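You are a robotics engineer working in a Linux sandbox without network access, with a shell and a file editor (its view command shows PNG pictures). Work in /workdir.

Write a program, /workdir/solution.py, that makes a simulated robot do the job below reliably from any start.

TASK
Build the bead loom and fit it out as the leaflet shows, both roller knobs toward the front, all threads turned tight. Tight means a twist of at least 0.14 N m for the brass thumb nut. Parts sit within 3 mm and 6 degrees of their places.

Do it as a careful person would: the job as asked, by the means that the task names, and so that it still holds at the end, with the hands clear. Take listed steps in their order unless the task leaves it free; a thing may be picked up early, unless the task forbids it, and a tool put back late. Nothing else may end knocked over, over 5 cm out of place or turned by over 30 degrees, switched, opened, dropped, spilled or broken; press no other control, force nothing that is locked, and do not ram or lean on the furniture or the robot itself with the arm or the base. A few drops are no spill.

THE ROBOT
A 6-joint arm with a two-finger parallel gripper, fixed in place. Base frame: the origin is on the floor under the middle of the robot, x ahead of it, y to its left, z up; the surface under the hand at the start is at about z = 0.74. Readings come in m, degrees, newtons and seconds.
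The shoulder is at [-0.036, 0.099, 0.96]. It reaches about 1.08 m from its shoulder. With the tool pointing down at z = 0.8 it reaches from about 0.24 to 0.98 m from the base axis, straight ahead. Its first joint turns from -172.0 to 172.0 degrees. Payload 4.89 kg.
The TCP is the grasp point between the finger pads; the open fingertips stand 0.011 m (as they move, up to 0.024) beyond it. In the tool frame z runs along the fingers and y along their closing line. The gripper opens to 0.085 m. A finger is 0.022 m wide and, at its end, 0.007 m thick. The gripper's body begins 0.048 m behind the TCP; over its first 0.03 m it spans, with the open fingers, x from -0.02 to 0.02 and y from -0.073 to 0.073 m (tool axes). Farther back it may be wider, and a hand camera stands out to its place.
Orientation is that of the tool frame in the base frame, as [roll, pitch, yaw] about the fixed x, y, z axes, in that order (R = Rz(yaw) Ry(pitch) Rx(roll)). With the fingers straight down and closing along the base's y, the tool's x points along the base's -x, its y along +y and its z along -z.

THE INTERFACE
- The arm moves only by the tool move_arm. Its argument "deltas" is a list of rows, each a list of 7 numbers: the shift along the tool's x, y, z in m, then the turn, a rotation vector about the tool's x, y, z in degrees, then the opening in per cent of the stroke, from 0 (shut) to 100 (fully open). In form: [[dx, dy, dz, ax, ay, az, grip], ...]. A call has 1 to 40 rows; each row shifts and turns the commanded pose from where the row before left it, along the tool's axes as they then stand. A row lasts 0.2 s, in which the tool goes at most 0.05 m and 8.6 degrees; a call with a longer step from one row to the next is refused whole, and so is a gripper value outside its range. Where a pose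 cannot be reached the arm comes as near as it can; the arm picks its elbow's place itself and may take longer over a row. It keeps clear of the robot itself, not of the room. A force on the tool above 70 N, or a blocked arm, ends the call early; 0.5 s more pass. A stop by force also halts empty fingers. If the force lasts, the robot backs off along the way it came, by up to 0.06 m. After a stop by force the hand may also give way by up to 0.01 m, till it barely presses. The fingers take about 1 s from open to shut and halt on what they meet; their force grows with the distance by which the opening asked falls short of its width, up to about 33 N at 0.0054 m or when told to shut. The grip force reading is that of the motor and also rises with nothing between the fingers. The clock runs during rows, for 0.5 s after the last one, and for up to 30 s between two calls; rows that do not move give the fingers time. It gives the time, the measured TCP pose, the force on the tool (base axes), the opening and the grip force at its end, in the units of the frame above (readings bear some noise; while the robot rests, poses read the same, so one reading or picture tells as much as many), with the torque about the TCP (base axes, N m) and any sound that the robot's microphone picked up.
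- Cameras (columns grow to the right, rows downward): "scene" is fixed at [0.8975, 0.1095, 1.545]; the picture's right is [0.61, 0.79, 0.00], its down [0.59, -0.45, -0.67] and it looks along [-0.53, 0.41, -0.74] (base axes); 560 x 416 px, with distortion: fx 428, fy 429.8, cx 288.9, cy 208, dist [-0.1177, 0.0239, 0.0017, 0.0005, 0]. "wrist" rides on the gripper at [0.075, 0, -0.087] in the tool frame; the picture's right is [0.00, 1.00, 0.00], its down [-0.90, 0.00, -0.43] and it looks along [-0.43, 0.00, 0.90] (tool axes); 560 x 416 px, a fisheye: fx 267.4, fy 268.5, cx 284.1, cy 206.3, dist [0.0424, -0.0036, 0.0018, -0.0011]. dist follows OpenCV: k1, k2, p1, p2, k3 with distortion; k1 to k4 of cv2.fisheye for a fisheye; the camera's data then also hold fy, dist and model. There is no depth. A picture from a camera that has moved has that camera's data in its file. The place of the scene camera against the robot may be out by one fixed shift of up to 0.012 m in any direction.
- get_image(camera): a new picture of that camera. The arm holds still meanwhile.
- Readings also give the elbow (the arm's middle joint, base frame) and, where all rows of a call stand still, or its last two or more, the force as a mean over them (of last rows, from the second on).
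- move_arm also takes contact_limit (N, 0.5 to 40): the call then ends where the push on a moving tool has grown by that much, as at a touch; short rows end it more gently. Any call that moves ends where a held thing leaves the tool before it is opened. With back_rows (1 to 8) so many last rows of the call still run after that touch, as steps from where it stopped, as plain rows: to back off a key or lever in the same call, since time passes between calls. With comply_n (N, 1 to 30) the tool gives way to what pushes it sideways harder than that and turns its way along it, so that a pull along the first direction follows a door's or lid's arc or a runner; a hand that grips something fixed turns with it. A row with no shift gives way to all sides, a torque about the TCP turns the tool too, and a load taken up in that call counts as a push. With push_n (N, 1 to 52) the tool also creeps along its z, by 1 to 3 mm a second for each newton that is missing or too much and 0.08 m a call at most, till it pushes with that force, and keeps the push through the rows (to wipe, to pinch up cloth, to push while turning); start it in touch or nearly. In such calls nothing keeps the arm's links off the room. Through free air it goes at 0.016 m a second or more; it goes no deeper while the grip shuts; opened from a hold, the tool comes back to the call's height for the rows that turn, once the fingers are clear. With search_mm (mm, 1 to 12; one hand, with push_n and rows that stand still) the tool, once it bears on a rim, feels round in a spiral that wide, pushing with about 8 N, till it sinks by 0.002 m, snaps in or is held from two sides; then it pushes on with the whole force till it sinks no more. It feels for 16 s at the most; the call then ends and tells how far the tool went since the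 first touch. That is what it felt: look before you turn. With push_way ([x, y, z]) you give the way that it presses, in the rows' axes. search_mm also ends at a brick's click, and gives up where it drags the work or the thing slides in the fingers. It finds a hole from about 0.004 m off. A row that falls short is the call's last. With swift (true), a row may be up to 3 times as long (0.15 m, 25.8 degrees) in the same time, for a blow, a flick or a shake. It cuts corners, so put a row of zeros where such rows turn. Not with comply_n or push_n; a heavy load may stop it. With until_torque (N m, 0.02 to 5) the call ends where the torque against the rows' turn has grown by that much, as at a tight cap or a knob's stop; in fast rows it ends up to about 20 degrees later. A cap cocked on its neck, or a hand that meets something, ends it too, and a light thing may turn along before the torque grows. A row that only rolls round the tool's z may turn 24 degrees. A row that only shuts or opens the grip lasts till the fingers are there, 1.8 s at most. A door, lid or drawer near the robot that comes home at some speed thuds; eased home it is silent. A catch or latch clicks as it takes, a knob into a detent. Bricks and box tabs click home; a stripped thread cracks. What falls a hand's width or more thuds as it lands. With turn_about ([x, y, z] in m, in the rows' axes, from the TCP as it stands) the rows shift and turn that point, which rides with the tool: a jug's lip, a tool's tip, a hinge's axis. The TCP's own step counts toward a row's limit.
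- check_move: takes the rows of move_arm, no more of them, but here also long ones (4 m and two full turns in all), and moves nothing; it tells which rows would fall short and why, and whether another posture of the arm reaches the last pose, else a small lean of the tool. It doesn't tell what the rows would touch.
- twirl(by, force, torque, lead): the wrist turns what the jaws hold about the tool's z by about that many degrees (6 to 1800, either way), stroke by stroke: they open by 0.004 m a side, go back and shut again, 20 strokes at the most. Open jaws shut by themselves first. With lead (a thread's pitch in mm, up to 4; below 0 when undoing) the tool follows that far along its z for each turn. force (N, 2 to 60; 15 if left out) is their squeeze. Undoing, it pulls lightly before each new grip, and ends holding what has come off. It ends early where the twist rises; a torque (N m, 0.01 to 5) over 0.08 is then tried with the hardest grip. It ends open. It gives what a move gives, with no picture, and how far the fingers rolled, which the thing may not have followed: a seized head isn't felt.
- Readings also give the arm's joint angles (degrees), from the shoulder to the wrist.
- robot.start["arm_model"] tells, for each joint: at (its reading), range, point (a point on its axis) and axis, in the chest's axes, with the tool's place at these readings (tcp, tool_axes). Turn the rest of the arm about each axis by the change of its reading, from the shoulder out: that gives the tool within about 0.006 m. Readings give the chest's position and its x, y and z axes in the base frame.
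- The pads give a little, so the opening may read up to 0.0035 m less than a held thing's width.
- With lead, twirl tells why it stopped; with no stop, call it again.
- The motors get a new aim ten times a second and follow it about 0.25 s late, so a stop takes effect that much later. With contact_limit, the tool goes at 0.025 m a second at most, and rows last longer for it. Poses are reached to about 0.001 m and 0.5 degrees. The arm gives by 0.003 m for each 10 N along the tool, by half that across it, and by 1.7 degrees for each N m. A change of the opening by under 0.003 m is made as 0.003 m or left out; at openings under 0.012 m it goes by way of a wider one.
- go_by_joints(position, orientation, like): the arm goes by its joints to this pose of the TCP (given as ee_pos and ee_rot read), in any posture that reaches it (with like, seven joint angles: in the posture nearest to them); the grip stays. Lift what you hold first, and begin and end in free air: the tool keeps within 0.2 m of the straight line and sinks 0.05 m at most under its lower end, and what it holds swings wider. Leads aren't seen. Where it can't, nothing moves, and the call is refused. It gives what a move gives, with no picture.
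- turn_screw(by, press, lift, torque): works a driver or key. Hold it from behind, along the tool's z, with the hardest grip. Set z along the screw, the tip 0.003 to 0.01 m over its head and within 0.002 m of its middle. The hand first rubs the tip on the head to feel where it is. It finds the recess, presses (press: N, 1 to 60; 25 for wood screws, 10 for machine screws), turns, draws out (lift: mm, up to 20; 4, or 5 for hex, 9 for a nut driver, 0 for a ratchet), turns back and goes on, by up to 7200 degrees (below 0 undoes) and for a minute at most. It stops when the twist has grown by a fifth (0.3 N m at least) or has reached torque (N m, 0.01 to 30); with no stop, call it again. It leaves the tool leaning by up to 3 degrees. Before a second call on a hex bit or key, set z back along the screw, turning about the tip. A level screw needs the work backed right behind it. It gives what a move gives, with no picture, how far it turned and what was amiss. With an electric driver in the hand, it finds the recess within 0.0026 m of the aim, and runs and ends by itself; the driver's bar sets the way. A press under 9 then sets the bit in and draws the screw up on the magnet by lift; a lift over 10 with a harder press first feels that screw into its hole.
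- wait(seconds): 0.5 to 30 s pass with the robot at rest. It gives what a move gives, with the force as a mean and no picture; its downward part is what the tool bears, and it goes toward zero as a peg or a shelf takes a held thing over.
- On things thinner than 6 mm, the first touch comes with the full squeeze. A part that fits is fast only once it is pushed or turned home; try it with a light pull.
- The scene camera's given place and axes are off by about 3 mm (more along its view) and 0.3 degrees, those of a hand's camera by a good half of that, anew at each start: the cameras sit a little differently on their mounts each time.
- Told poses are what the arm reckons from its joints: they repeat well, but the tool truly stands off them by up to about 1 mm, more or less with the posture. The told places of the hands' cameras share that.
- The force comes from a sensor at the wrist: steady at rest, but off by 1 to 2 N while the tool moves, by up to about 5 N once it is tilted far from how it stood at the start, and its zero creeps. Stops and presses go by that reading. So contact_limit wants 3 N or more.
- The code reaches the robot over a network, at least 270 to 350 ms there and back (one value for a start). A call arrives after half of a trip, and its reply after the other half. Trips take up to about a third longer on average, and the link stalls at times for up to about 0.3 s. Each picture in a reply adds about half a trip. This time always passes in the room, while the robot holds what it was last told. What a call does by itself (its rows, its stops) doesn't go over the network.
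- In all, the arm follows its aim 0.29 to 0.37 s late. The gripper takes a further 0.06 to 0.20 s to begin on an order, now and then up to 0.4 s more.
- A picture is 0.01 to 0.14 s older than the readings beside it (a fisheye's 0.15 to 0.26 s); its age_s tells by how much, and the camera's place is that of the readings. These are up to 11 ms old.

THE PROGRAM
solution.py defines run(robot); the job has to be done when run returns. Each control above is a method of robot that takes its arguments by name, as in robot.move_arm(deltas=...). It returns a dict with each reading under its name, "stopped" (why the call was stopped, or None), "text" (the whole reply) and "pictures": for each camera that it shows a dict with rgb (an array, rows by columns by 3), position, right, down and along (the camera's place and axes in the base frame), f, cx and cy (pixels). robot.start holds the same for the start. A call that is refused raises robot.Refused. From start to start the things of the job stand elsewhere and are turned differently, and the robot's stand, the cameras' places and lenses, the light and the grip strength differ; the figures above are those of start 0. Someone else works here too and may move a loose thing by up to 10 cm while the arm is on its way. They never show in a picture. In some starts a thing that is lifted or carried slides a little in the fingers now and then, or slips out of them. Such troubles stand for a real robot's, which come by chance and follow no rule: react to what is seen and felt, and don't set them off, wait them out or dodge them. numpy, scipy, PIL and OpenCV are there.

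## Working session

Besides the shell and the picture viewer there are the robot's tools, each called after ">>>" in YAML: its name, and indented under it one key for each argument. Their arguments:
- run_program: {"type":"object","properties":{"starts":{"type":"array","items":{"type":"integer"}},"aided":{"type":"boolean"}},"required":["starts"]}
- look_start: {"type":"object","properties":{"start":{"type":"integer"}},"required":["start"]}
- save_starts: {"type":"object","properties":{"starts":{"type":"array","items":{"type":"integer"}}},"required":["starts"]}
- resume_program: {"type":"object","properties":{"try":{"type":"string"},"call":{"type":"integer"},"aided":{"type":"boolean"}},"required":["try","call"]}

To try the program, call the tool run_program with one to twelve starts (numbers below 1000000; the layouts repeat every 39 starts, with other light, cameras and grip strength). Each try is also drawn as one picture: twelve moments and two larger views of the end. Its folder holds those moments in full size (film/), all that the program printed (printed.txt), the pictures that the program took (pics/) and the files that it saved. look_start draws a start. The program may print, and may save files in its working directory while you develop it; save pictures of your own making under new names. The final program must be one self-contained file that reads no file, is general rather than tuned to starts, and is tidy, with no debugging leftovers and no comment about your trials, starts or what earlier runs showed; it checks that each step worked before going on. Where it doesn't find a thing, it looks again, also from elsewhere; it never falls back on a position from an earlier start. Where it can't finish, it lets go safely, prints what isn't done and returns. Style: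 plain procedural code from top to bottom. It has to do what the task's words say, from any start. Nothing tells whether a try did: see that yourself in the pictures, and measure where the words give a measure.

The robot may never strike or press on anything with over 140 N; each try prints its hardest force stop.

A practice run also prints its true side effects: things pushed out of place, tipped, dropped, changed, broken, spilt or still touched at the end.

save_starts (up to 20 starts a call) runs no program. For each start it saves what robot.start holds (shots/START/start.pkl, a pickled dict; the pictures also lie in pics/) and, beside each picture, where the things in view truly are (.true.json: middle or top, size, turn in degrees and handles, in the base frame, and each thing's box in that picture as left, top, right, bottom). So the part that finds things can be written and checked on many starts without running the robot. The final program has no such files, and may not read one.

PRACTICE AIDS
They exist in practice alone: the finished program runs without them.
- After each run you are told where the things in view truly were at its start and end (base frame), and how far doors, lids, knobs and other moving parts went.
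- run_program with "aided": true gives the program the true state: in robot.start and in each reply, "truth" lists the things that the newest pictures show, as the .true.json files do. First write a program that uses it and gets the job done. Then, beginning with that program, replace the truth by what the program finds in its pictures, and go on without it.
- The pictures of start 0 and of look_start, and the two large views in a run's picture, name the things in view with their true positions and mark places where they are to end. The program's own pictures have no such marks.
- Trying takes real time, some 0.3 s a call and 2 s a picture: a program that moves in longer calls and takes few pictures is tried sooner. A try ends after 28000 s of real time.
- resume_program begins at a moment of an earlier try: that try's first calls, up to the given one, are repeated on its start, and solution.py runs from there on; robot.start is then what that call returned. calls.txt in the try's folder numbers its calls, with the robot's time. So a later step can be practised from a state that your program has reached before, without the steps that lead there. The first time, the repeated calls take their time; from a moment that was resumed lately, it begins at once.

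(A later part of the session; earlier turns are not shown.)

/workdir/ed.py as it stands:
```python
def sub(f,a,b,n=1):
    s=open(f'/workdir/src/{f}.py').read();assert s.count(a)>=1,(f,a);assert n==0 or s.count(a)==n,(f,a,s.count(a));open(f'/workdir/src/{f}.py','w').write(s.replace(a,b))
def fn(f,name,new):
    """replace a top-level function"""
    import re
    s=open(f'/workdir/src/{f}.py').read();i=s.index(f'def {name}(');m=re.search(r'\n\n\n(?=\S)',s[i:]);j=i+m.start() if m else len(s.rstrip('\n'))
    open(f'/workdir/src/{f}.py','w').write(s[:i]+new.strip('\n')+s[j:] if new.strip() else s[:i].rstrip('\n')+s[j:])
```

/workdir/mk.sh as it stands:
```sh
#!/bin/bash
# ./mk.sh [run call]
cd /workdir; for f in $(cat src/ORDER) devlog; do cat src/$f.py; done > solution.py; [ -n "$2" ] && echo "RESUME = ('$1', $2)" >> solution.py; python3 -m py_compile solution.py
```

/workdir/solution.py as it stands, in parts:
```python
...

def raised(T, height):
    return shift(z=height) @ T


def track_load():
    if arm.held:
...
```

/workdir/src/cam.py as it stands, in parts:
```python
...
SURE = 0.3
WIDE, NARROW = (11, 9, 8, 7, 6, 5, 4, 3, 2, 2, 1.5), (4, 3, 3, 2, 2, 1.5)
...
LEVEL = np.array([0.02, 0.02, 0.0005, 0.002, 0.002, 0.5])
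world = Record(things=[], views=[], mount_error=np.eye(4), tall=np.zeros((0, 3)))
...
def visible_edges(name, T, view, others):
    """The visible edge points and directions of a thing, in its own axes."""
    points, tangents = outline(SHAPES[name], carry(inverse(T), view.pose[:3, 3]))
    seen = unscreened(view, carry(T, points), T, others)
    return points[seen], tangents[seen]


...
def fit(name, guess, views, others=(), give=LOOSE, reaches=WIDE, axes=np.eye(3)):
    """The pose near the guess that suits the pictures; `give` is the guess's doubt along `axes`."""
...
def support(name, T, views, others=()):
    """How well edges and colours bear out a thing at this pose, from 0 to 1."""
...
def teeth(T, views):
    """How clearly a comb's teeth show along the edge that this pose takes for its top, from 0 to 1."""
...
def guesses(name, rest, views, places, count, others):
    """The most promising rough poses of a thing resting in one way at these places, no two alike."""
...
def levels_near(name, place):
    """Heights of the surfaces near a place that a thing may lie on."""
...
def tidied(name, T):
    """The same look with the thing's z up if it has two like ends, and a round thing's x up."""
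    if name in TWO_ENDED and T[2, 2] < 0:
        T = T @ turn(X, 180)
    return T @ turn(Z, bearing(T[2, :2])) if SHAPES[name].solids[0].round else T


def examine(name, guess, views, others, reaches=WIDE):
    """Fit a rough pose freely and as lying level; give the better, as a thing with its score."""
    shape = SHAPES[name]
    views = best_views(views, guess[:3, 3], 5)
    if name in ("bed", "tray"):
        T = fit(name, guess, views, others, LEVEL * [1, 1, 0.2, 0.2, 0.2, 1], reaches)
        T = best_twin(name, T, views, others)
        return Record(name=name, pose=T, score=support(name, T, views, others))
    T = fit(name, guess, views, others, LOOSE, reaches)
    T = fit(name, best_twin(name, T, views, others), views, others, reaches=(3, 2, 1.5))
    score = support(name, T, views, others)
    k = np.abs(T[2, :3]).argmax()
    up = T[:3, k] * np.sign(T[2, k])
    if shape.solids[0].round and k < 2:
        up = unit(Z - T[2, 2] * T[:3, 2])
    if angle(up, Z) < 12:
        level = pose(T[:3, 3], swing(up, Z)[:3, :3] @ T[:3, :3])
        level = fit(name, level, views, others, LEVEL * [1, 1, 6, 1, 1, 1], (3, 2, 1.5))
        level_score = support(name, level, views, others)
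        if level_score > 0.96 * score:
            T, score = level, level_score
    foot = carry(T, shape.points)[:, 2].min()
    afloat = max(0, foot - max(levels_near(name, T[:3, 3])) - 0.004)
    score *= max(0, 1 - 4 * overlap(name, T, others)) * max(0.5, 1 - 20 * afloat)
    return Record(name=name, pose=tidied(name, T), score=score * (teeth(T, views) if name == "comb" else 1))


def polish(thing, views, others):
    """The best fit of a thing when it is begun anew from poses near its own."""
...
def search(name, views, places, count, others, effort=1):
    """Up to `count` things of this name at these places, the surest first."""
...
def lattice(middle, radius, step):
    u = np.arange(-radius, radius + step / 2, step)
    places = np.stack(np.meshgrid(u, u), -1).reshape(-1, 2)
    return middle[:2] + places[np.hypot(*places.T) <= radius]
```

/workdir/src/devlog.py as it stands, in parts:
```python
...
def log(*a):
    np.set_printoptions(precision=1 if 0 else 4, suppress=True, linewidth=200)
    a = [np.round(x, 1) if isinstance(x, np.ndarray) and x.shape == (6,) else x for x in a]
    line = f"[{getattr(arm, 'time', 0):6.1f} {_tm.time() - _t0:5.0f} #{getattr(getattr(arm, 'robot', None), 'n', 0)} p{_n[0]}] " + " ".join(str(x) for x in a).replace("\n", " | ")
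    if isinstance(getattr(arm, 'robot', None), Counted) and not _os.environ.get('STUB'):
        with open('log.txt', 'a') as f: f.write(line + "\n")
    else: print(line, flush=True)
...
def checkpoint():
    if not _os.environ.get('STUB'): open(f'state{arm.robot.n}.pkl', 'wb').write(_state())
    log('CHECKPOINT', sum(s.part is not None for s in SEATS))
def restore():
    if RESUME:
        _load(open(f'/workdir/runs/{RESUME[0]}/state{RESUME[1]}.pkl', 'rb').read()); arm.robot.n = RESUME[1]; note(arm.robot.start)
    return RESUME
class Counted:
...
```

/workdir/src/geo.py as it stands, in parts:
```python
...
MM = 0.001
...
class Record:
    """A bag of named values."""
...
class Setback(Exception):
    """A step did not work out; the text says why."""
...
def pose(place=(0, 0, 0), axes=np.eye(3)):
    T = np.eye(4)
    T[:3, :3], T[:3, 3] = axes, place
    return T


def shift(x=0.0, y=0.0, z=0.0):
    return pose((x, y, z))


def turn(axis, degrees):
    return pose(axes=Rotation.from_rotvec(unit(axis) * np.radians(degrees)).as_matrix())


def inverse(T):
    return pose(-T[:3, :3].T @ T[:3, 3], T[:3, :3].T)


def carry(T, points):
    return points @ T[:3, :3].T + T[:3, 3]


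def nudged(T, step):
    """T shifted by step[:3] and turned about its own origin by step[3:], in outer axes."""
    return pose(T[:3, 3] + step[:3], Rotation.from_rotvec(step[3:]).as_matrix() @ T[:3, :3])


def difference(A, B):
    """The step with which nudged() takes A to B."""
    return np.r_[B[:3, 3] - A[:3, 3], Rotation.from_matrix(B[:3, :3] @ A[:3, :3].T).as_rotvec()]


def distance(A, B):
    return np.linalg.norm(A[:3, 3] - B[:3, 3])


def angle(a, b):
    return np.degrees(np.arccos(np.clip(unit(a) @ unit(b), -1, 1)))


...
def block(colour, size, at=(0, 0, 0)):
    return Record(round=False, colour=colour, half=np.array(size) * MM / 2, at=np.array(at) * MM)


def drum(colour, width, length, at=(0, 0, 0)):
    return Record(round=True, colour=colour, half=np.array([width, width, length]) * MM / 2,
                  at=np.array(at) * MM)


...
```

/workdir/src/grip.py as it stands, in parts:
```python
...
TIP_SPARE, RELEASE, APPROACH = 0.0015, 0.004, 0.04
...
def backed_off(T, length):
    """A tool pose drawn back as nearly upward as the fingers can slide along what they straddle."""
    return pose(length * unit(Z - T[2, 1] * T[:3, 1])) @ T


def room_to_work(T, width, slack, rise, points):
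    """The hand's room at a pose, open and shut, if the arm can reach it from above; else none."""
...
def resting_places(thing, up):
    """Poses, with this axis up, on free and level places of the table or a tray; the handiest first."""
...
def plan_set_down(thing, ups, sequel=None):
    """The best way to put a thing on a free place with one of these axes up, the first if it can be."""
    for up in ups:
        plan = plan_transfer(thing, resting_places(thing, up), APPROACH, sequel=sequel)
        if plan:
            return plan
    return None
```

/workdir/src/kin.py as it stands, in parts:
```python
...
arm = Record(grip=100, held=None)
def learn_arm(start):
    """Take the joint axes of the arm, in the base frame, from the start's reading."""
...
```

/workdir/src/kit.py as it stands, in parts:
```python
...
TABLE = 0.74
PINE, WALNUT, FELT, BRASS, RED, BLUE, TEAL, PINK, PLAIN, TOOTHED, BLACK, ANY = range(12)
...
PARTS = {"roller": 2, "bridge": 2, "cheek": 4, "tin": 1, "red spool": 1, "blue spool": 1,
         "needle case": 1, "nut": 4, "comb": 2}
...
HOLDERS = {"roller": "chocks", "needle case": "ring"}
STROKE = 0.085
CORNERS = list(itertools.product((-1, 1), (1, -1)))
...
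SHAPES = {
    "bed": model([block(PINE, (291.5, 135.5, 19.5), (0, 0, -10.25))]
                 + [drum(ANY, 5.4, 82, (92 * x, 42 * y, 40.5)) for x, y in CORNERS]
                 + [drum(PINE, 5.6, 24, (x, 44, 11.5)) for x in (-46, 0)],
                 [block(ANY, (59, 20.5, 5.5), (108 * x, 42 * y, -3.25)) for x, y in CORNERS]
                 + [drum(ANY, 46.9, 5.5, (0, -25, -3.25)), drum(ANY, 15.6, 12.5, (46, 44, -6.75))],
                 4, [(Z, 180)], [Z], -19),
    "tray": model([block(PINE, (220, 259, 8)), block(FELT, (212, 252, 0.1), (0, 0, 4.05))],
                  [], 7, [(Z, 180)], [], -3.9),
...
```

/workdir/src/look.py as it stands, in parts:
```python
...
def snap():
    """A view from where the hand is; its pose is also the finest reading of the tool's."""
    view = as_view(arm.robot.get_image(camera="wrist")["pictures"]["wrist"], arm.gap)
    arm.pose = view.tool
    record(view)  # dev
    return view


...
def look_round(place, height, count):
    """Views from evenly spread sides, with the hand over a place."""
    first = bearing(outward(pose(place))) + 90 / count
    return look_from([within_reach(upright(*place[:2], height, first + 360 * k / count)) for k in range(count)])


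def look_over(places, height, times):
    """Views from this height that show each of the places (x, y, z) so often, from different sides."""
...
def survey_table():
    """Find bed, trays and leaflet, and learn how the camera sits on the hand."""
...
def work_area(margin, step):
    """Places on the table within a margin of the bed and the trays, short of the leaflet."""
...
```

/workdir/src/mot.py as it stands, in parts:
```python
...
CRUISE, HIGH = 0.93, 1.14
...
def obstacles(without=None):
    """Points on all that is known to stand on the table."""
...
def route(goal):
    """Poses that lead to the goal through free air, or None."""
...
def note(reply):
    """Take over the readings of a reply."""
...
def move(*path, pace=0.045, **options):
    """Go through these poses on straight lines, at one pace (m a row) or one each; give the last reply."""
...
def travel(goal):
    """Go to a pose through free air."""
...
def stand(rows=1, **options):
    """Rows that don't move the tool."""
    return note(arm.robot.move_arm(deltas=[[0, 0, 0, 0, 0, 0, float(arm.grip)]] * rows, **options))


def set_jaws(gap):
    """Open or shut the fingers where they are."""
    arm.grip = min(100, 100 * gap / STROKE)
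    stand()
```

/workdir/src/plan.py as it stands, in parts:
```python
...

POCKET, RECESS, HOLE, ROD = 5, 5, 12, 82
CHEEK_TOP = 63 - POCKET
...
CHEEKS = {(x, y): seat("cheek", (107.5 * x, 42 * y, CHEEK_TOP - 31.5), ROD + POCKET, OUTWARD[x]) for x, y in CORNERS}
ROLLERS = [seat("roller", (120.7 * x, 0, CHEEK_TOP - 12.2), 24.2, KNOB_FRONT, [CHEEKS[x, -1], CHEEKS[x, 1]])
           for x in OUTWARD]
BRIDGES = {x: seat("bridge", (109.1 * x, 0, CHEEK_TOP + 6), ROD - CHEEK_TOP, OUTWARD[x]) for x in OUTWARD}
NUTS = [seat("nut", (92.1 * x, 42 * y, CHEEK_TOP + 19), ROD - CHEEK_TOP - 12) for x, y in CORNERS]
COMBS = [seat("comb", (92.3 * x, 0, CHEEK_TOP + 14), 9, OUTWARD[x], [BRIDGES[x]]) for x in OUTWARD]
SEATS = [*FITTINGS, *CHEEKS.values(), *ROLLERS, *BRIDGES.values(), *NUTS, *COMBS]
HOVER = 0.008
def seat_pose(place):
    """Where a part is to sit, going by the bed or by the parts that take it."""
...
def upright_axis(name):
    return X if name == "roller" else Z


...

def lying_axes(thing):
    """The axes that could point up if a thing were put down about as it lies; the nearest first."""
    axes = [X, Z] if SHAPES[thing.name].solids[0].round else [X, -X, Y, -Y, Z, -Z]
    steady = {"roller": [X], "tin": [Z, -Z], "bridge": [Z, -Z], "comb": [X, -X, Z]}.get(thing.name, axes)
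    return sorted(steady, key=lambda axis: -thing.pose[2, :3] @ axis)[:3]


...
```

```bash
cd /workdir && python3 - <<'E'
from ed import *
sub('kit','drum(ANY, 5.4, 82, (92 * x, 42 * y, 40.5))','drum(ANY, 5.4, 87, (92 * x, 42 * y, 38))')
sub('kit','block(PINE, (220, 259, 8))','block(PINE, (220, 260, 8))')
sub('plan','POCKET, RECESS, HOLE, ROD = 5, 5, 12, 82','POCKET, RECESS, HOLE, ROD = 6, 6, 13, 82')
s=open('src/plan.py').read()
for a,b in (('44.2','44'),('107.5','108'),('120.7','121'),('109.1','108.5'),('92.1','92'),('92.3','92'),('[13.2,','[13,')): s=s.replace(a,b)
open('src/plan.py','w').write(s)
fn('plan','lying_axes','''
def lying_axes(thing):
    """The axes that could point up if a thing were put down about as it lies; the nearest first."""
    axes = [X] if thing.name == "roller" else [X, Z, -Z] if SHAPES[thing.name].solids[0].round else [X, -X, Y, -Y, Z, -Z]
    return sorted(axes, key=lambda axis: -thing.pose[2, :3] @ axis)[:-1] or axes
''')
sub('cam','''        level = fit(name, level, views, others, LEVEL * [1, 1, 6, 1, 1, 1], (3, 2, 1.5))
''','''        level = fit(name, level, views, others, LEVEL * [1, 1, 6, 1, 1, 1], (3, 2, 1.5))
        drop = min(carry(level, shape.points)[:, 2].min() - np.array(levels_near(name, T[:3, 3])), key=abs)
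        if abs(drop) < 0.0025:
            level = fit(name, raised(level, -drop), views, others, LEVEL * [1, 1, 0.2, 1, 1, 1], (2, 1.5))
''')
sub('cam','''    return Record(name=name, pose=tidied(name, T), score=score * (teeth(T, views) if name == "comb" else 1))''',
'''    score *= teeth(T, views) if name == "comb" else 1
    return Record(name=name, pose=tidied(name, T), score=score, studied=False)''')
sub('geo','''def turn(axis''','''def raised(T, height):
    return shift(z=height) @ T


def turn(axis''')
fn('job','raised','')
E
cat > src/track.py <<'E'


# ---------------------------------------------------------------- keeping track of the parts

def seated_parts():
    return [place.part for place in SEATS if place.part]


def loose_parts(name=None):
    return [t for t in world.things if t.name in PARTS and name in (None, t.name) and t not in seated_parts()]


def besides(thing):
    return [t for t in world.things if t is not thing]


def missing():
    counts = {name: count - sum(t.name == name for t in world.things) for name, count in PARTS.items()}
    return {name: count for name, count in counts.items() if count}


def seek(views, places, effort):
    """Seek the missing parts at these places."""
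    for name, count in missing().items():
        found = [t for t in search(name, views, places[:, :2], count, world.things, effort) if t.score > SURE]
        log("found", name, *[f"{t.score:.2f} {t.pose[:3, 3]} {angle(t.pose[:3, 2], Z):.0f}" for t in found])  # dev
        world.things += found
        if name in HOLDERS and not any(t.name == HOLDERS[name] for t in world.things):
            world.things += [Record(name=HOLDERS[name], pose=t.pose) for t in found]


def take_stock(views):
    """Find the fixtures and the parts of the kit."""
    views = views + look_over(work_area(0.1, 0.04), 0.91, 3)
    places = work_area(0.11, 0.004)
    world.things += [t for t in search("comb block", views, places[:, :2], 1, world.things) if t.score > SURE]
    for effort in (1, 4):
        seek(views, places, effort)


def look_closely(thing):
    """Look at a part from near by and fit it anew; forget it if it is not there."""
    place = thing.pose[:3, 3]
    views = look_over(place + 0.015 * np.array([0 * X, X, -X, Y, -Y]), max(0.85, place[2] + 0.08), 4)
    world.things = besides(thing)
    tried = [polish(examine(thing.name, thing.pose, views, world.things), views, world.things)]
    tried += search(thing.name, views, lattice(place, 0.02, 0.002), 1, world.things, 2)
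    best = max(tried, key=lambda t: t.score)
    log("close", thing.name, np.array([t.score for t in tried]), difference(thing.pose, best.pose)[:3] * 1e3, round(angle(best.pose[:3, 2], Z)))  # dev
    if best.score < SURE:
        raise Setback(f"the {thing.name} is not where it was")
    best.studied = True
    world.things.append(best)


def review(place, radius, margin=0.11, effort=2):
    """Look over the work area round a place; fit the loose parts there anew and seek the missing ones."""
    coarse, fine = (spots[np.linalg.norm(spots[:, :2] - place[:2], axis=1) < radius]
                    for spots in (work_area(margin, min(0.04, radius / 5)), work_area(margin, 0.004)))
    if not len(coarse):
        return
    views = look_over(coarse, 0.91, 3 + effort // 4)
    for thing in loose_parts():
        if np.linalg.norm(thing.pose[:2, 3] - place[:2]) < radius:
            again = examine(thing.name, thing.pose, views, besides(thing))
            again = again if again.score > 0.9 * thing.score else polish(again, views, besides(thing))
            log("   refit", thing.name, round(again.score, 2), difference(thing.pose, again.pose)[:3] * 1e3) if again.score < 0.4 or distance(again.pose, thing.pose) > 0.002 else None  # dev
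            if again.score < SURE:
                world.things.remove(thing)
            elif not thing.studied or distance(again.pose, thing.pose) > 0.0015:
                vars(thing).update(vars(again))
    seek(views, fine, effort)


def shift_bed(T):
    """Take a new pose for the bed, with all that sits on it."""
    change = T @ inverse(world.bed.pose)
    for thing in [world.bed] + seated_parts():
        thing.pose = change @ thing.pose


def review_loom():
    """Find the bed anew; give the views of it."""
    bed = world.bed
    views = look_round(bed.pose[:3, 3], 0.98, 4)
    best = examine("bed", bed.pose, views, seated_parts())
    if best.score < 0.45:
        starts = guesses("bed", (Z, 180), views, lattice(bed.pose[:3, 3], 0.13, 0.006), 6, [])
        best = max([best] + [examine("bed", T, views, []) for T in starts], key=lambda t: t.score)
    log("review loom", round(best.score, 2), difference(bed.pose, best.pose) * 1e3)  # dev
    shift_bed(best.pose if best.pose[:3, 0] @ bed.pose[:3, 0] > 0 else best.pose @ turn(Z, 180))
    return views


def glimpse(thing, view, give, reaches=(6, 5, 4, 3, 2, 2, 1.5), axes=np.eye(3)):
    """A thing's pose as one view refines it, and how well that view bears it out."""
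    others = besides(thing)
    T = fit(thing.name, thing.pose, [view], others, np.array(give), reaches, axes)
    return T, support(thing.name, T, [view], others)


def check_neighbours(view, thing):
    """Make sure that the loose parts round a thing are still where they were seen."""
    for other in loose_parts():
        if other is not thing and distance(other.pose, thing.pose) < 0.16:
            if len(visible_edges(other.name, other.pose, view, besides(other))[0]) > 40:
                score = glimpse(other, view, [0.001] * 3 + [0.03] * 3, NARROW)[1]
                log("   neighbour", other.name, round(score, 2)) if score < 0.25 else None  # dev
                if score < 0.1 and not other.doubted:
                    other.doubted = True
                    raise Setback(f"a {other.name} near by has been moved")
E
cat > src/job.py <<'E'


# ---------------------------------------------------------------- handling the parts

QUICK, GENTLE, CREEP = 0.005, 0.0015, 0.001


def track_load():
    if arm.held:
        arm.held.pose = arm.pose @ arm.hold


def lift_clear():
    """Lift the held thing off its seat or from between its neighbours."""
    thing = arm.held
    track_load()
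    body, points = carry(thing.pose, SHAPES[thing.name].points), obstacles()
    beside = points[cKDTree(body[:, :2]).query(points[:, :2])[0] < 0.008]
    height = max(0.025, beside[:, 2].max(initial=0) + 0.008 - body[:, 2].min())
    reply = move(raised(arm.pose, 0.015), raised(arm.pose, height), pace=[0.004, 0.012])
    track_load()
    if reply["stopped"]:
        raise Setback(f"the {thing.name} did not come up")


def pick_up(thing, plan):
    """Grip a thing as planned and lift it clear."""
    arm.grip = min(100, 100 * (plan.width + 2 * plan.slack) / STROKE)
    travel(backed_off(thing.pose @ plan.grasp, APPROACH))
    view = snap()
    T, score = glimpse(thing, view, [0.002, 0.002, 0.0002, 0.003, 0.003, 0.05])
    log("pick", thing.name, round(score, 2), difference(thing.pose, T) * 1e3)  # dev
    if score < 0.2 or distance(T, thing.pose) > 0.005:
        raise Setback(f"the {thing.name} is not where it was")
    check_neighbours(view, thing)
    thing.pose, goal = T, T @ plan.grasp
    move(backed_off(goal, APPROACH - 0.006), backed_off(goal, 0.003), goal, pace=[QUICK, QUICK, GENTLE], contact_limit=4)
    if distance(arm.pose, goal) > 0.003:
        raise Setback(f"the fingers met something on their way to the {thing.name}")
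    set_jaws(0)
    log("   gap", arm.gap, round(plan.width, 4), difference(goal, arm.pose) * 1e3)  # dev
    if not plan.width - 0.004 < arm.gap < plan.width + 0.002:
        raise Setback(f"the fingers did not close squarely on the {thing.name}")
    ideal = inverse(plan.grasp)
    arm.hold = nudged(ideal, difference(ideal, inverse(arm.pose) @ thing.pose) * [1, 0, 1, 0, 1, 0])
    arm.held, arm.width = thing, plan.width
    lift_clear()


def check_hold(view):
    """See how the held thing sits in the fingers now."""
    thing, axes = arm.held, arm.pose[:3, :3]
    track_load()
    expected = thing.pose
    T, score = glimpse(thing, view, [0.001, 0.0003, 0.0003, 0.005, 0.01, 0.005], NARROW, axes)
    log("hold", thing.name, round(score, 2), difference(arm.hold, inverse(arm.pose) @ T) * 1e3)  # dev
    score *= 1.15
    for drop, pitch in itertools.product((0, 0.004, 0.009), (0, -0.15, 0.15)):
        thing.pose = nudged(expected, np.r_[-drop * Z, pitch * axes[:, 1]])
        slipped, other = glimpse(thing, view, [0.004, 0.0003, 0.004, 0.005, 0.15, 0.005], WIDE, axes)
        log("     free", round(other, 2), difference(arm.hold, inverse(arm.pose) @ slipped) * 1e3) if drop == pitch == 0 or other > score else None  # dev
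        if other > score:
            T, score = slipped, other
    thing.pose, arm.hold = T, inverse(arm.pose) @ T


def let_go():
    """Open the fingers a little and draw them back."""
    track_load()
    arm.held = None
    set_jaws(max(arm.gap, arm.width) + 2 * RELEASE + MM)
    move(backed_off(arm.pose, 0.015), backed_off(arm.pose, APPROACH), pace=[QUICK, 0.012])


def set_down(goal):
    """Put the held thing down at a pose."""
    thing = arm.held
    travel(raised(goal @ inverse(arm.hold), APPROACH - 0.015))
    view = snap()
    check_hold(view)
    check_neighbours(view, thing)
    T = goal @ inverse(arm.hold)
    if room_to_work(T, arm.width, RELEASE, APPROACH, obstacles()) < 0:
        raise Setback(f"the {thing.name} has slid in the fingers")
    move(raised(T, 0.02), raised(T, 0.005), raised(T, -0.004), pace=[QUICK, QUICK, CREEP], contact_limit=3.5)
    log("   down", difference(T, arm.pose) * 1e3)  # dev
    if distance(arm.pose, T) > 0.006:
        raise Setback(f"the {thing.name} met something on its way down")
    let_go()
    thing.pose, thing.studied = goal, True


def put_aside():
    """Put the held thing down on a free place, in whatever way the grip allows."""
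    thing, points = arm.held, obstacles()
    for up in [upright_axis(thing.name)] + lying_axes(thing):
        for goal in resting_places(thing, up):
            T = goal @ inverse(arm.hold)
            if angle(T[:3, 2], -Z) < 65 and room_to_work(T, arm.width, RELEASE, APPROACH, points) > 0.003:
                return set_down(goal)
    lay_down()


def lay_down():
    """Lower the held thing until it touches, over a free place if there is a way to one, and let it go."""
    thing = arm.held
    for goal in resting_places(thing, lying_axes(thing)[0]):
        over = pose([*goal[:2, 3], 0.86], thing.pose[:3, :3]) @ inverse(arm.hold)
        if route(over):
            move(*route(over))
            break
    move(raised(arm.pose, TABLE - arm.pose[2, 3]), pace=0.003, contact_limit=4)
    let_go()
    world.things.remove(thing)


# ---------------------------------------------------------------- building the loom

def check_loom(view, place):
    """Fit the bed, and the parts that make a seat, anew."""
    T, score = glimpse(world.bed, view, [0.003, 0.003, 0.0002, 0.001, 0.001, 0.02])
    log("loom", round(score, 2), difference(world.bed.pose, T) * 1e3)  # dev
    if score < 0.2 or distance(T, world.bed.pose) > 0.004:
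        raise Setback("the bed is not where it was")
    shift_bed(T)
    for host in place.hosts:
        host.part.pose, score = glimpse(host.part, view, [0.0004, 0.0004, 0.0001, 0.001, 0.001, 0.008], NARROW)
        log("   host", round(score, 2), difference(host.local, inverse(T) @ host.part.pose) * 1e3)  # dev


def work_down(T, entry):
    """Lower the tool to this pose, feeling for the way where the held thing bears on a rim."""
    searched = 1
    while True:
        above = arm.pose[2, 3] - T[2, 3]
        stages = [(entry + 0.003, QUICK), (entry - 0.003, GENTLE), (0.009, QUICK), (-0.004, CREEP)]
        stages = [(h, pace) for k, (h, pace) in enumerate(stages) if h < min([above] + [g for g, _ in stages[:k]])]
        reply = move(*(raised(T, h) for h, _ in stages), pace=[pace for _, pace in stages], contact_limit=4)
        log("   lowered", difference(T, arm.pose) * 1e3, reply["contact_force"])  # dev
        above = arm.pose[2, 3] - T[2, 3]
        if above < 0.003:
            return
        if above > searched - 0.002:
            raise Setback(f"the {arm.held.name} did not go into its seat")
        searched = above
        reply = stand(3, push_n=9, search_mm=2.5)
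        log("   searched", difference(T, arm.pose) * 1e3, reply["contact_force"], reply["text"].split("\n")[-1])  # dev
        T = pose([*arm.pose[:2, 3], T[2, 3]], T[:3, :3])
        if arm.pose[2, 3] - T[2, 3] < 0.001:
            return


def screw_down(T, entry):
    """Set the held nut on its rod and turn it tight."""
    reply = move(raised(T, entry + 0.003), raised(T, 0), pace=[QUICK, CREEP], contact_limit=4)
    log("   nut lowered", difference(T, arm.pose) * 1e3, reply["contact_force"])  # dev
    for _ in range(4):
        reply = note(arm.robot.twirl(by=1800, torque=0.2, lead=1))
        log("   twirl", difference(T, arm.pose) * 1e3, reply["stopped"], reply["text"])  # dev
        if reply["stopped"]:
            break


def seat_part(place, goal):
    """Put the held thing into its seat, at about this pose, and see that it sits there."""
    thing = arm.held
    heading = inverse(seat_pose(place)) @ goal
    travel(raised(goal @ inverse(arm.hold), place.entry + HOVER + 0.004))
    view = snap()
    check_hold(view)
    check_loom(view, place)
    goal = seat_pose(place) @ heading
    T = goal @ inverse(arm.hold)
    if room_to_work(T, arm.width, RELEASE, place.entry + HOVER, obstacles()) < 0 or angle(T[:3, 2], -Z) > 12:
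        raise Setback(f"the {thing.name} has slid in the fingers")
    move(raised(T, place.entry + HOVER), pace=0.003)
    if thing.name == "nut":
        screw_down(T, place.entry)
    else:
        work_down(T, place.entry)
    let_go()
    thing.pose = goal
    thing.pose, score = glimpse(thing, snap(), [0.0007, 0.0007, 0.003, 0.03, 0.03, 0.03])
    log("seated", thing.name, round(score, 2), difference(goal, thing.pose) * 1e3)  # dev
    thing.pose = goal
    place.part = thing


def gap_between(thing, name, T):
    """The level distance between a thing and a part of this name at the pose T."""
    body = carry(T, SHAPES[name].points)
    return cKDTree(body[:, :2]).query(carry(thing.pose, SHAPES[thing.name].edges)[:, :2])[0].min()


def next_move(place):
    """The part to handle next for this seat, the plan for it, and whether that seats it."""
    goal = seat_pose(place)
    things = sorted(loose_parts(place.name), key=lambda t: angle(t.pose[:3, :3] @ upright_axis(t.name), Z))
    in_the_way = [t for t in loose_parts() if gap_between(t, place.name, goal) < 0.008]
    things = [t for t in things if t in in_the_way] or things
    if all(t in things[:1] for t in in_the_way):
        for planner, thing in itertools.product((plan_seating, plan_righting, plan_turning), things):
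            plan = planner(thing, place)
            if plan:
                return thing, plan, planner is plan_seating
    crowding = {t: min(gap_between(t, place.name, T) for T in [goal] + [s.pose for s in things if s is not t])
                for t in loose_parts()}
    for thing in sorted(crowding, key=lambda t: crowding[t] - (t in in_the_way)):
        plan = crowding[thing] < 0.07 and plan_set_down(thing, [upright_axis(thing.name)] + lying_axes(thing))
        if plan:
            return thing, plan, False
    raise Setback(f"there is no way to take a {place.name}")


def free_hand():
    """Get the hand empty and clear of things, whatever went before."""
    for put in (put_aside, put_aside, lay_down):
        stand()
        if arm.held and arm.grip == 0 and arm.gap < 0.6 * arm.width:
            world.things.remove(arm.held)
            arm.held = None
        if arm.held:
            try:
                lift_clear()
                put()
            except Setback as setback:
                print("Setback:", setback)
                log("SETBACK in free_hand", setback)  # dev
    if arm.grip == 0:
        set_jaws(arm.gap + 2 * RELEASE + MM)
    if arm.pose[2, 3] < CRUISE - 0.05:
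        move(backed_off(arm.pose, APPROACH), pace=0.008)


def recover():
    """After a setback: free the hand and look at how things stand."""
    place = arm.pose[:3, 3]
    free_hand()
    if np.linalg.norm(place[:2] - world.bed.pose[:2, 3]) < 0.2:
        review_loom()
    review(place, 0.15)
    if missing():
        review(place, 2)


def fill(place):
    """Bring a part to this seat, trying anew after each setback."""
    setbacks = 0
    for _ in range(30):
        try:
            if not loose_parts(place.name):
                review(world.bed.pose[:3, 3], 2, 0.15 + 0.04 * setbacks, 4)
            thing, plan, seats = next_move(place)
            log("PLAN", seats, thing.name, thing.pose[:3, 3], round(plan.merit, 2), round(plan.width, 4), plan.grasp[:3, 3] * 1e3, "lean", round(angle((thing.pose @ plan.grasp)[:3, 2], -Z)), round(angle((plan.goal @ plan.grasp)[:3, 2], -Z)), plan.goal[:3, 3])  # dev
            if not thing.studied and (not seats or thing.name == "comb"):
                look_closely(thing)
                continue
            pick_up(thing, plan)
            if seats:
                return seat_part(place, plan.goal)
            set_down(plan.goal)
        except Setback as setback:
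            print("Setback:", setback)
            log("SETBACK", setback)  # dev
            setbacks += 1
            if setbacks > MOST_SETBACKS:
                break
            recover()
    raise Setback(f"the {place.name} could not be put in place")


MOST_SETBACKS = 2


def run(robot):
    arm.robot = robot
    arm.robot = Counted(robot)  # dev
    if not restore():  # dev
        learn_arm(robot.start)
        note(robot.start)
        take_stock(survey_table())
    for place in [CHEEKS[1, 1], CHEEKS[1, -1], ROLLERS[0], BRIDGES[1], NUTS[2], NUTS[3], COMBS[0]]:
        if not place.part:
            checkpoint()  # dev
            fill(place)
E
python3 - <<'E'
from ed import *
sub('cam','score=score, studied=False)','score=score, studied=False, doubted=False)')
E
./mk.sh; python3 -c "
from dev import *
print(CORNERS,[n.local[:3,3] for n in NUTS[2:]],ROLLERS[0].local[:3,3],COMBS[0].local[:3,3])"
```

```text
[(-1, 1), (-1, -1), (1, 1), (1, -1)] [array([0.092, 0.042, 0.076]), array([ 0.092, -0.042,  0.076])] [0.121  0.     0.0448] [0.092 0.    0.071]
```

>>> run_program:
  starts: [27,15,7,19]
  aided: true

```text
start 27: the simulator could not run this start; take another

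start 15: the simulator could not run this start; take another

start 7: the program crashed; ended at 587 s after 207 calls; force stops 0; side effects: bl cheek3 is still touched; picture: runs/014_start7/film.png
truly, at the start (base frame, m): bead loom bed middle [0.325, 0.565, 0.791], turned 0.0 degrees; loom cheek middle [-0.057, 0.613, 0.779], turned -15.0 degrees; loom cheek middle [0.109, 0.678, 0.779], turned -91.0 degrees; loom cheek middle [-0.003, 0.598, 0.779], turned -89.0 degrees; loom cheek middle [0.033, 0.67, 0.779], turned -29.0 degrees; warp roller middle [0.541, 0.485, 0.76], turned 0.0 degrees; loom bridge middle [-0.007, 0.45, 0.754], turned 24.0 degrees; warp comb middle [0.71, 0.434, 0.759], turned -104.0 degrees; warp roller middle [0.598, 0.485, 0.76], turned 0.0 degrees; loom bridge middle [0.108, 0.453, 0.754], turned -132.0 degrees; warp comb middle [0.647, 0.599, 0.759], turned 89.0 degrees; red thread spool middle [0.511, 0.659, 0.766], turned -43.0 degrees; blue thread spool middle [0.582, 0.645, 0.766], turned 0.0 degrees; yellow needle case middle [0.633, 0.645, 0.778], turned 0.0 degrees; seed bead tin middle [0.732, 0.646, 0.759], turned -137.0 degrees; brass thumb nut middle [0.507, 0.612, 0.755], turned -73.0 degrees
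truly, at the end (base frame, m): bead loom bed middle [0.334, 0.57, 0.791], turned -7.0 degrees; loom cheek middle [-0.057, 0.613, 0.779], turned -15.0 degrees; loom cheek middle [0.109, 0.678, 0.779], turned -91.0 degrees; loom cheek middle [0.447, 0.599, 0.787], turned -7.0 degrees; loom cheek middle [0.447, 0.599, 0.85], turned -7.0 degrees; warp roller middle [0.541, 0.485, 0.76], turned 0.0 degrees; loom bridge middle [-0.007, 0.45, 0.754], turned 24.0 degrees; warp comb middle [0.71, 0.434, 0.759], turned -104.0 degrees; warp roller middle [0.598, 0.485, 0.76], turned 0.0 degrees; loom bridge middle [0.108, 0.453, 0.754], turned -132.0 degrees; warp comb middle [0.647, 0.599, 0.759], turned 89.0 degrees; red thread spool middle [0.511, 0.659, 0.766], turned -43.0 degrees; blue thread spool middle [0.582, 0.645, 0.766], turned 0.0 degrees; yellow needle case middle [0.633, 0.645, 0.778], turned 0.0 degrees; seed bead tin middle [0.732, 0.646, 0.759], turned -137.0 degrees; brass thumb nut middle [0.507, 0.612, 0.755], turned -73.0 degrees
Setback: the cheek did not go into its seat
Setback: the cheek did not go into its seat
Setback: the cheek did not go into its seat
Traceback (most recent call last):
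  File "solution.py", line 1780, in run
    fill(place)
    ~~~~^^^^^^^
  File "solution.py", line 1764, in fill
    raise Setback(f"the {place.name} could not be put in place")
<run_path>.Setback: the cheek could not be put in place

start 19: the program ran to its end; ended at 560 s after 189 calls; force stops 0; side effects: bl nut1 on the floor; picture: runs/014_start19/film.png
truly, at the start (base frame, m): bead loom bed middle [0.665, 0.064, 0.791], turned -45.0 degrees; loom cheek middle [0.396, 0.359, 0.779], turned 36.0 degrees; loom cheek middle [0.451, 0.41, 0.779], turned 25.0 degrees; loom cheek middle [0.534, 0.211, 0.779], turned -86.0 degrees; loom cheek middle [0.342, 0.174, 0.779], turned -98.0 degrees; warp roller middle [0.761, -0.145, 0.76], turned -45.0 degrees; loom bridge middle [0.395, 0.254, 0.754], turned 132.0 degrees; warp comb middle [0.841, -0.226, 0.761], turned -45.0 degrees; warp roller middle [0.801, -0.185, 0.76], turned -45.0 degrees; loom bridge middle [0.441, 0.177, 0.754], turned -45.0 degrees; warp comb middle [0.924, -0.207, 0.759], turned 79.0 degrees; red thread spool middle [0.866, -0.025, 0.766], turned -45.0 degrees; blue thread spool middle [0.929, -0.057, 0.766], turned 52.0 degrees; yellow needle case middle [0.939, -0.098, 0.778], turned -45.0 degrees; seed bead tin middle [0.967, -0.156, 0.761], turned 1.0 degrees; brass thumb nut middle [0.783, -0.046, 0.751], turned 47.0 degrees
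truly, at the end (base frame, m): bead loom bed middle [0.66, 0.063, 0.791], turned -45.0 degrees; loom cheek middle [0.396, 0.359, 0.779], turned 36.0 degrees; loom cheek middle [0.451, 0.41, 0.779], turned 25.0 degrees; loom cheek middle [0.707, -0.043, 0.786], turned -45.0 degrees; loom cheek middle [0.766, 0.016, 0.786], turned -45.0 degrees; warp roller middle [0.741, -0.028, 0.806], turned -45.0 degrees; loom bridge middle [0.737, -0.013, 0.824], turned -45.0 degrees; warp comb middle [0.726, -0.002, 0.834], turned 135.0 degrees; warp roller middle [0.801, -0.185, 0.76], turned -45.0 degrees; loom bridge middle [0.441, 0.177, 0.754], turned -45.0 degrees; warp comb middle [0.924, -0.207, 0.759], turned 79.0 degrees; red thread spool middle [0.866, -0.025, 0.766], turned -45.0 degrees; blue thread spool middle [0.929, -0.057, 0.766], turned 52.0 degrees; yellow needle case middle [0.939, -0.098, 0.778], turned -45.0 degrees; seed bead tin middle [0.967, -0.156, 0.761], turned 1.0 degrees; brass thumb nut middle [0.783, -0.046, 0.751], turned 47.0 degrees
Setback: the bed is not where it was
```

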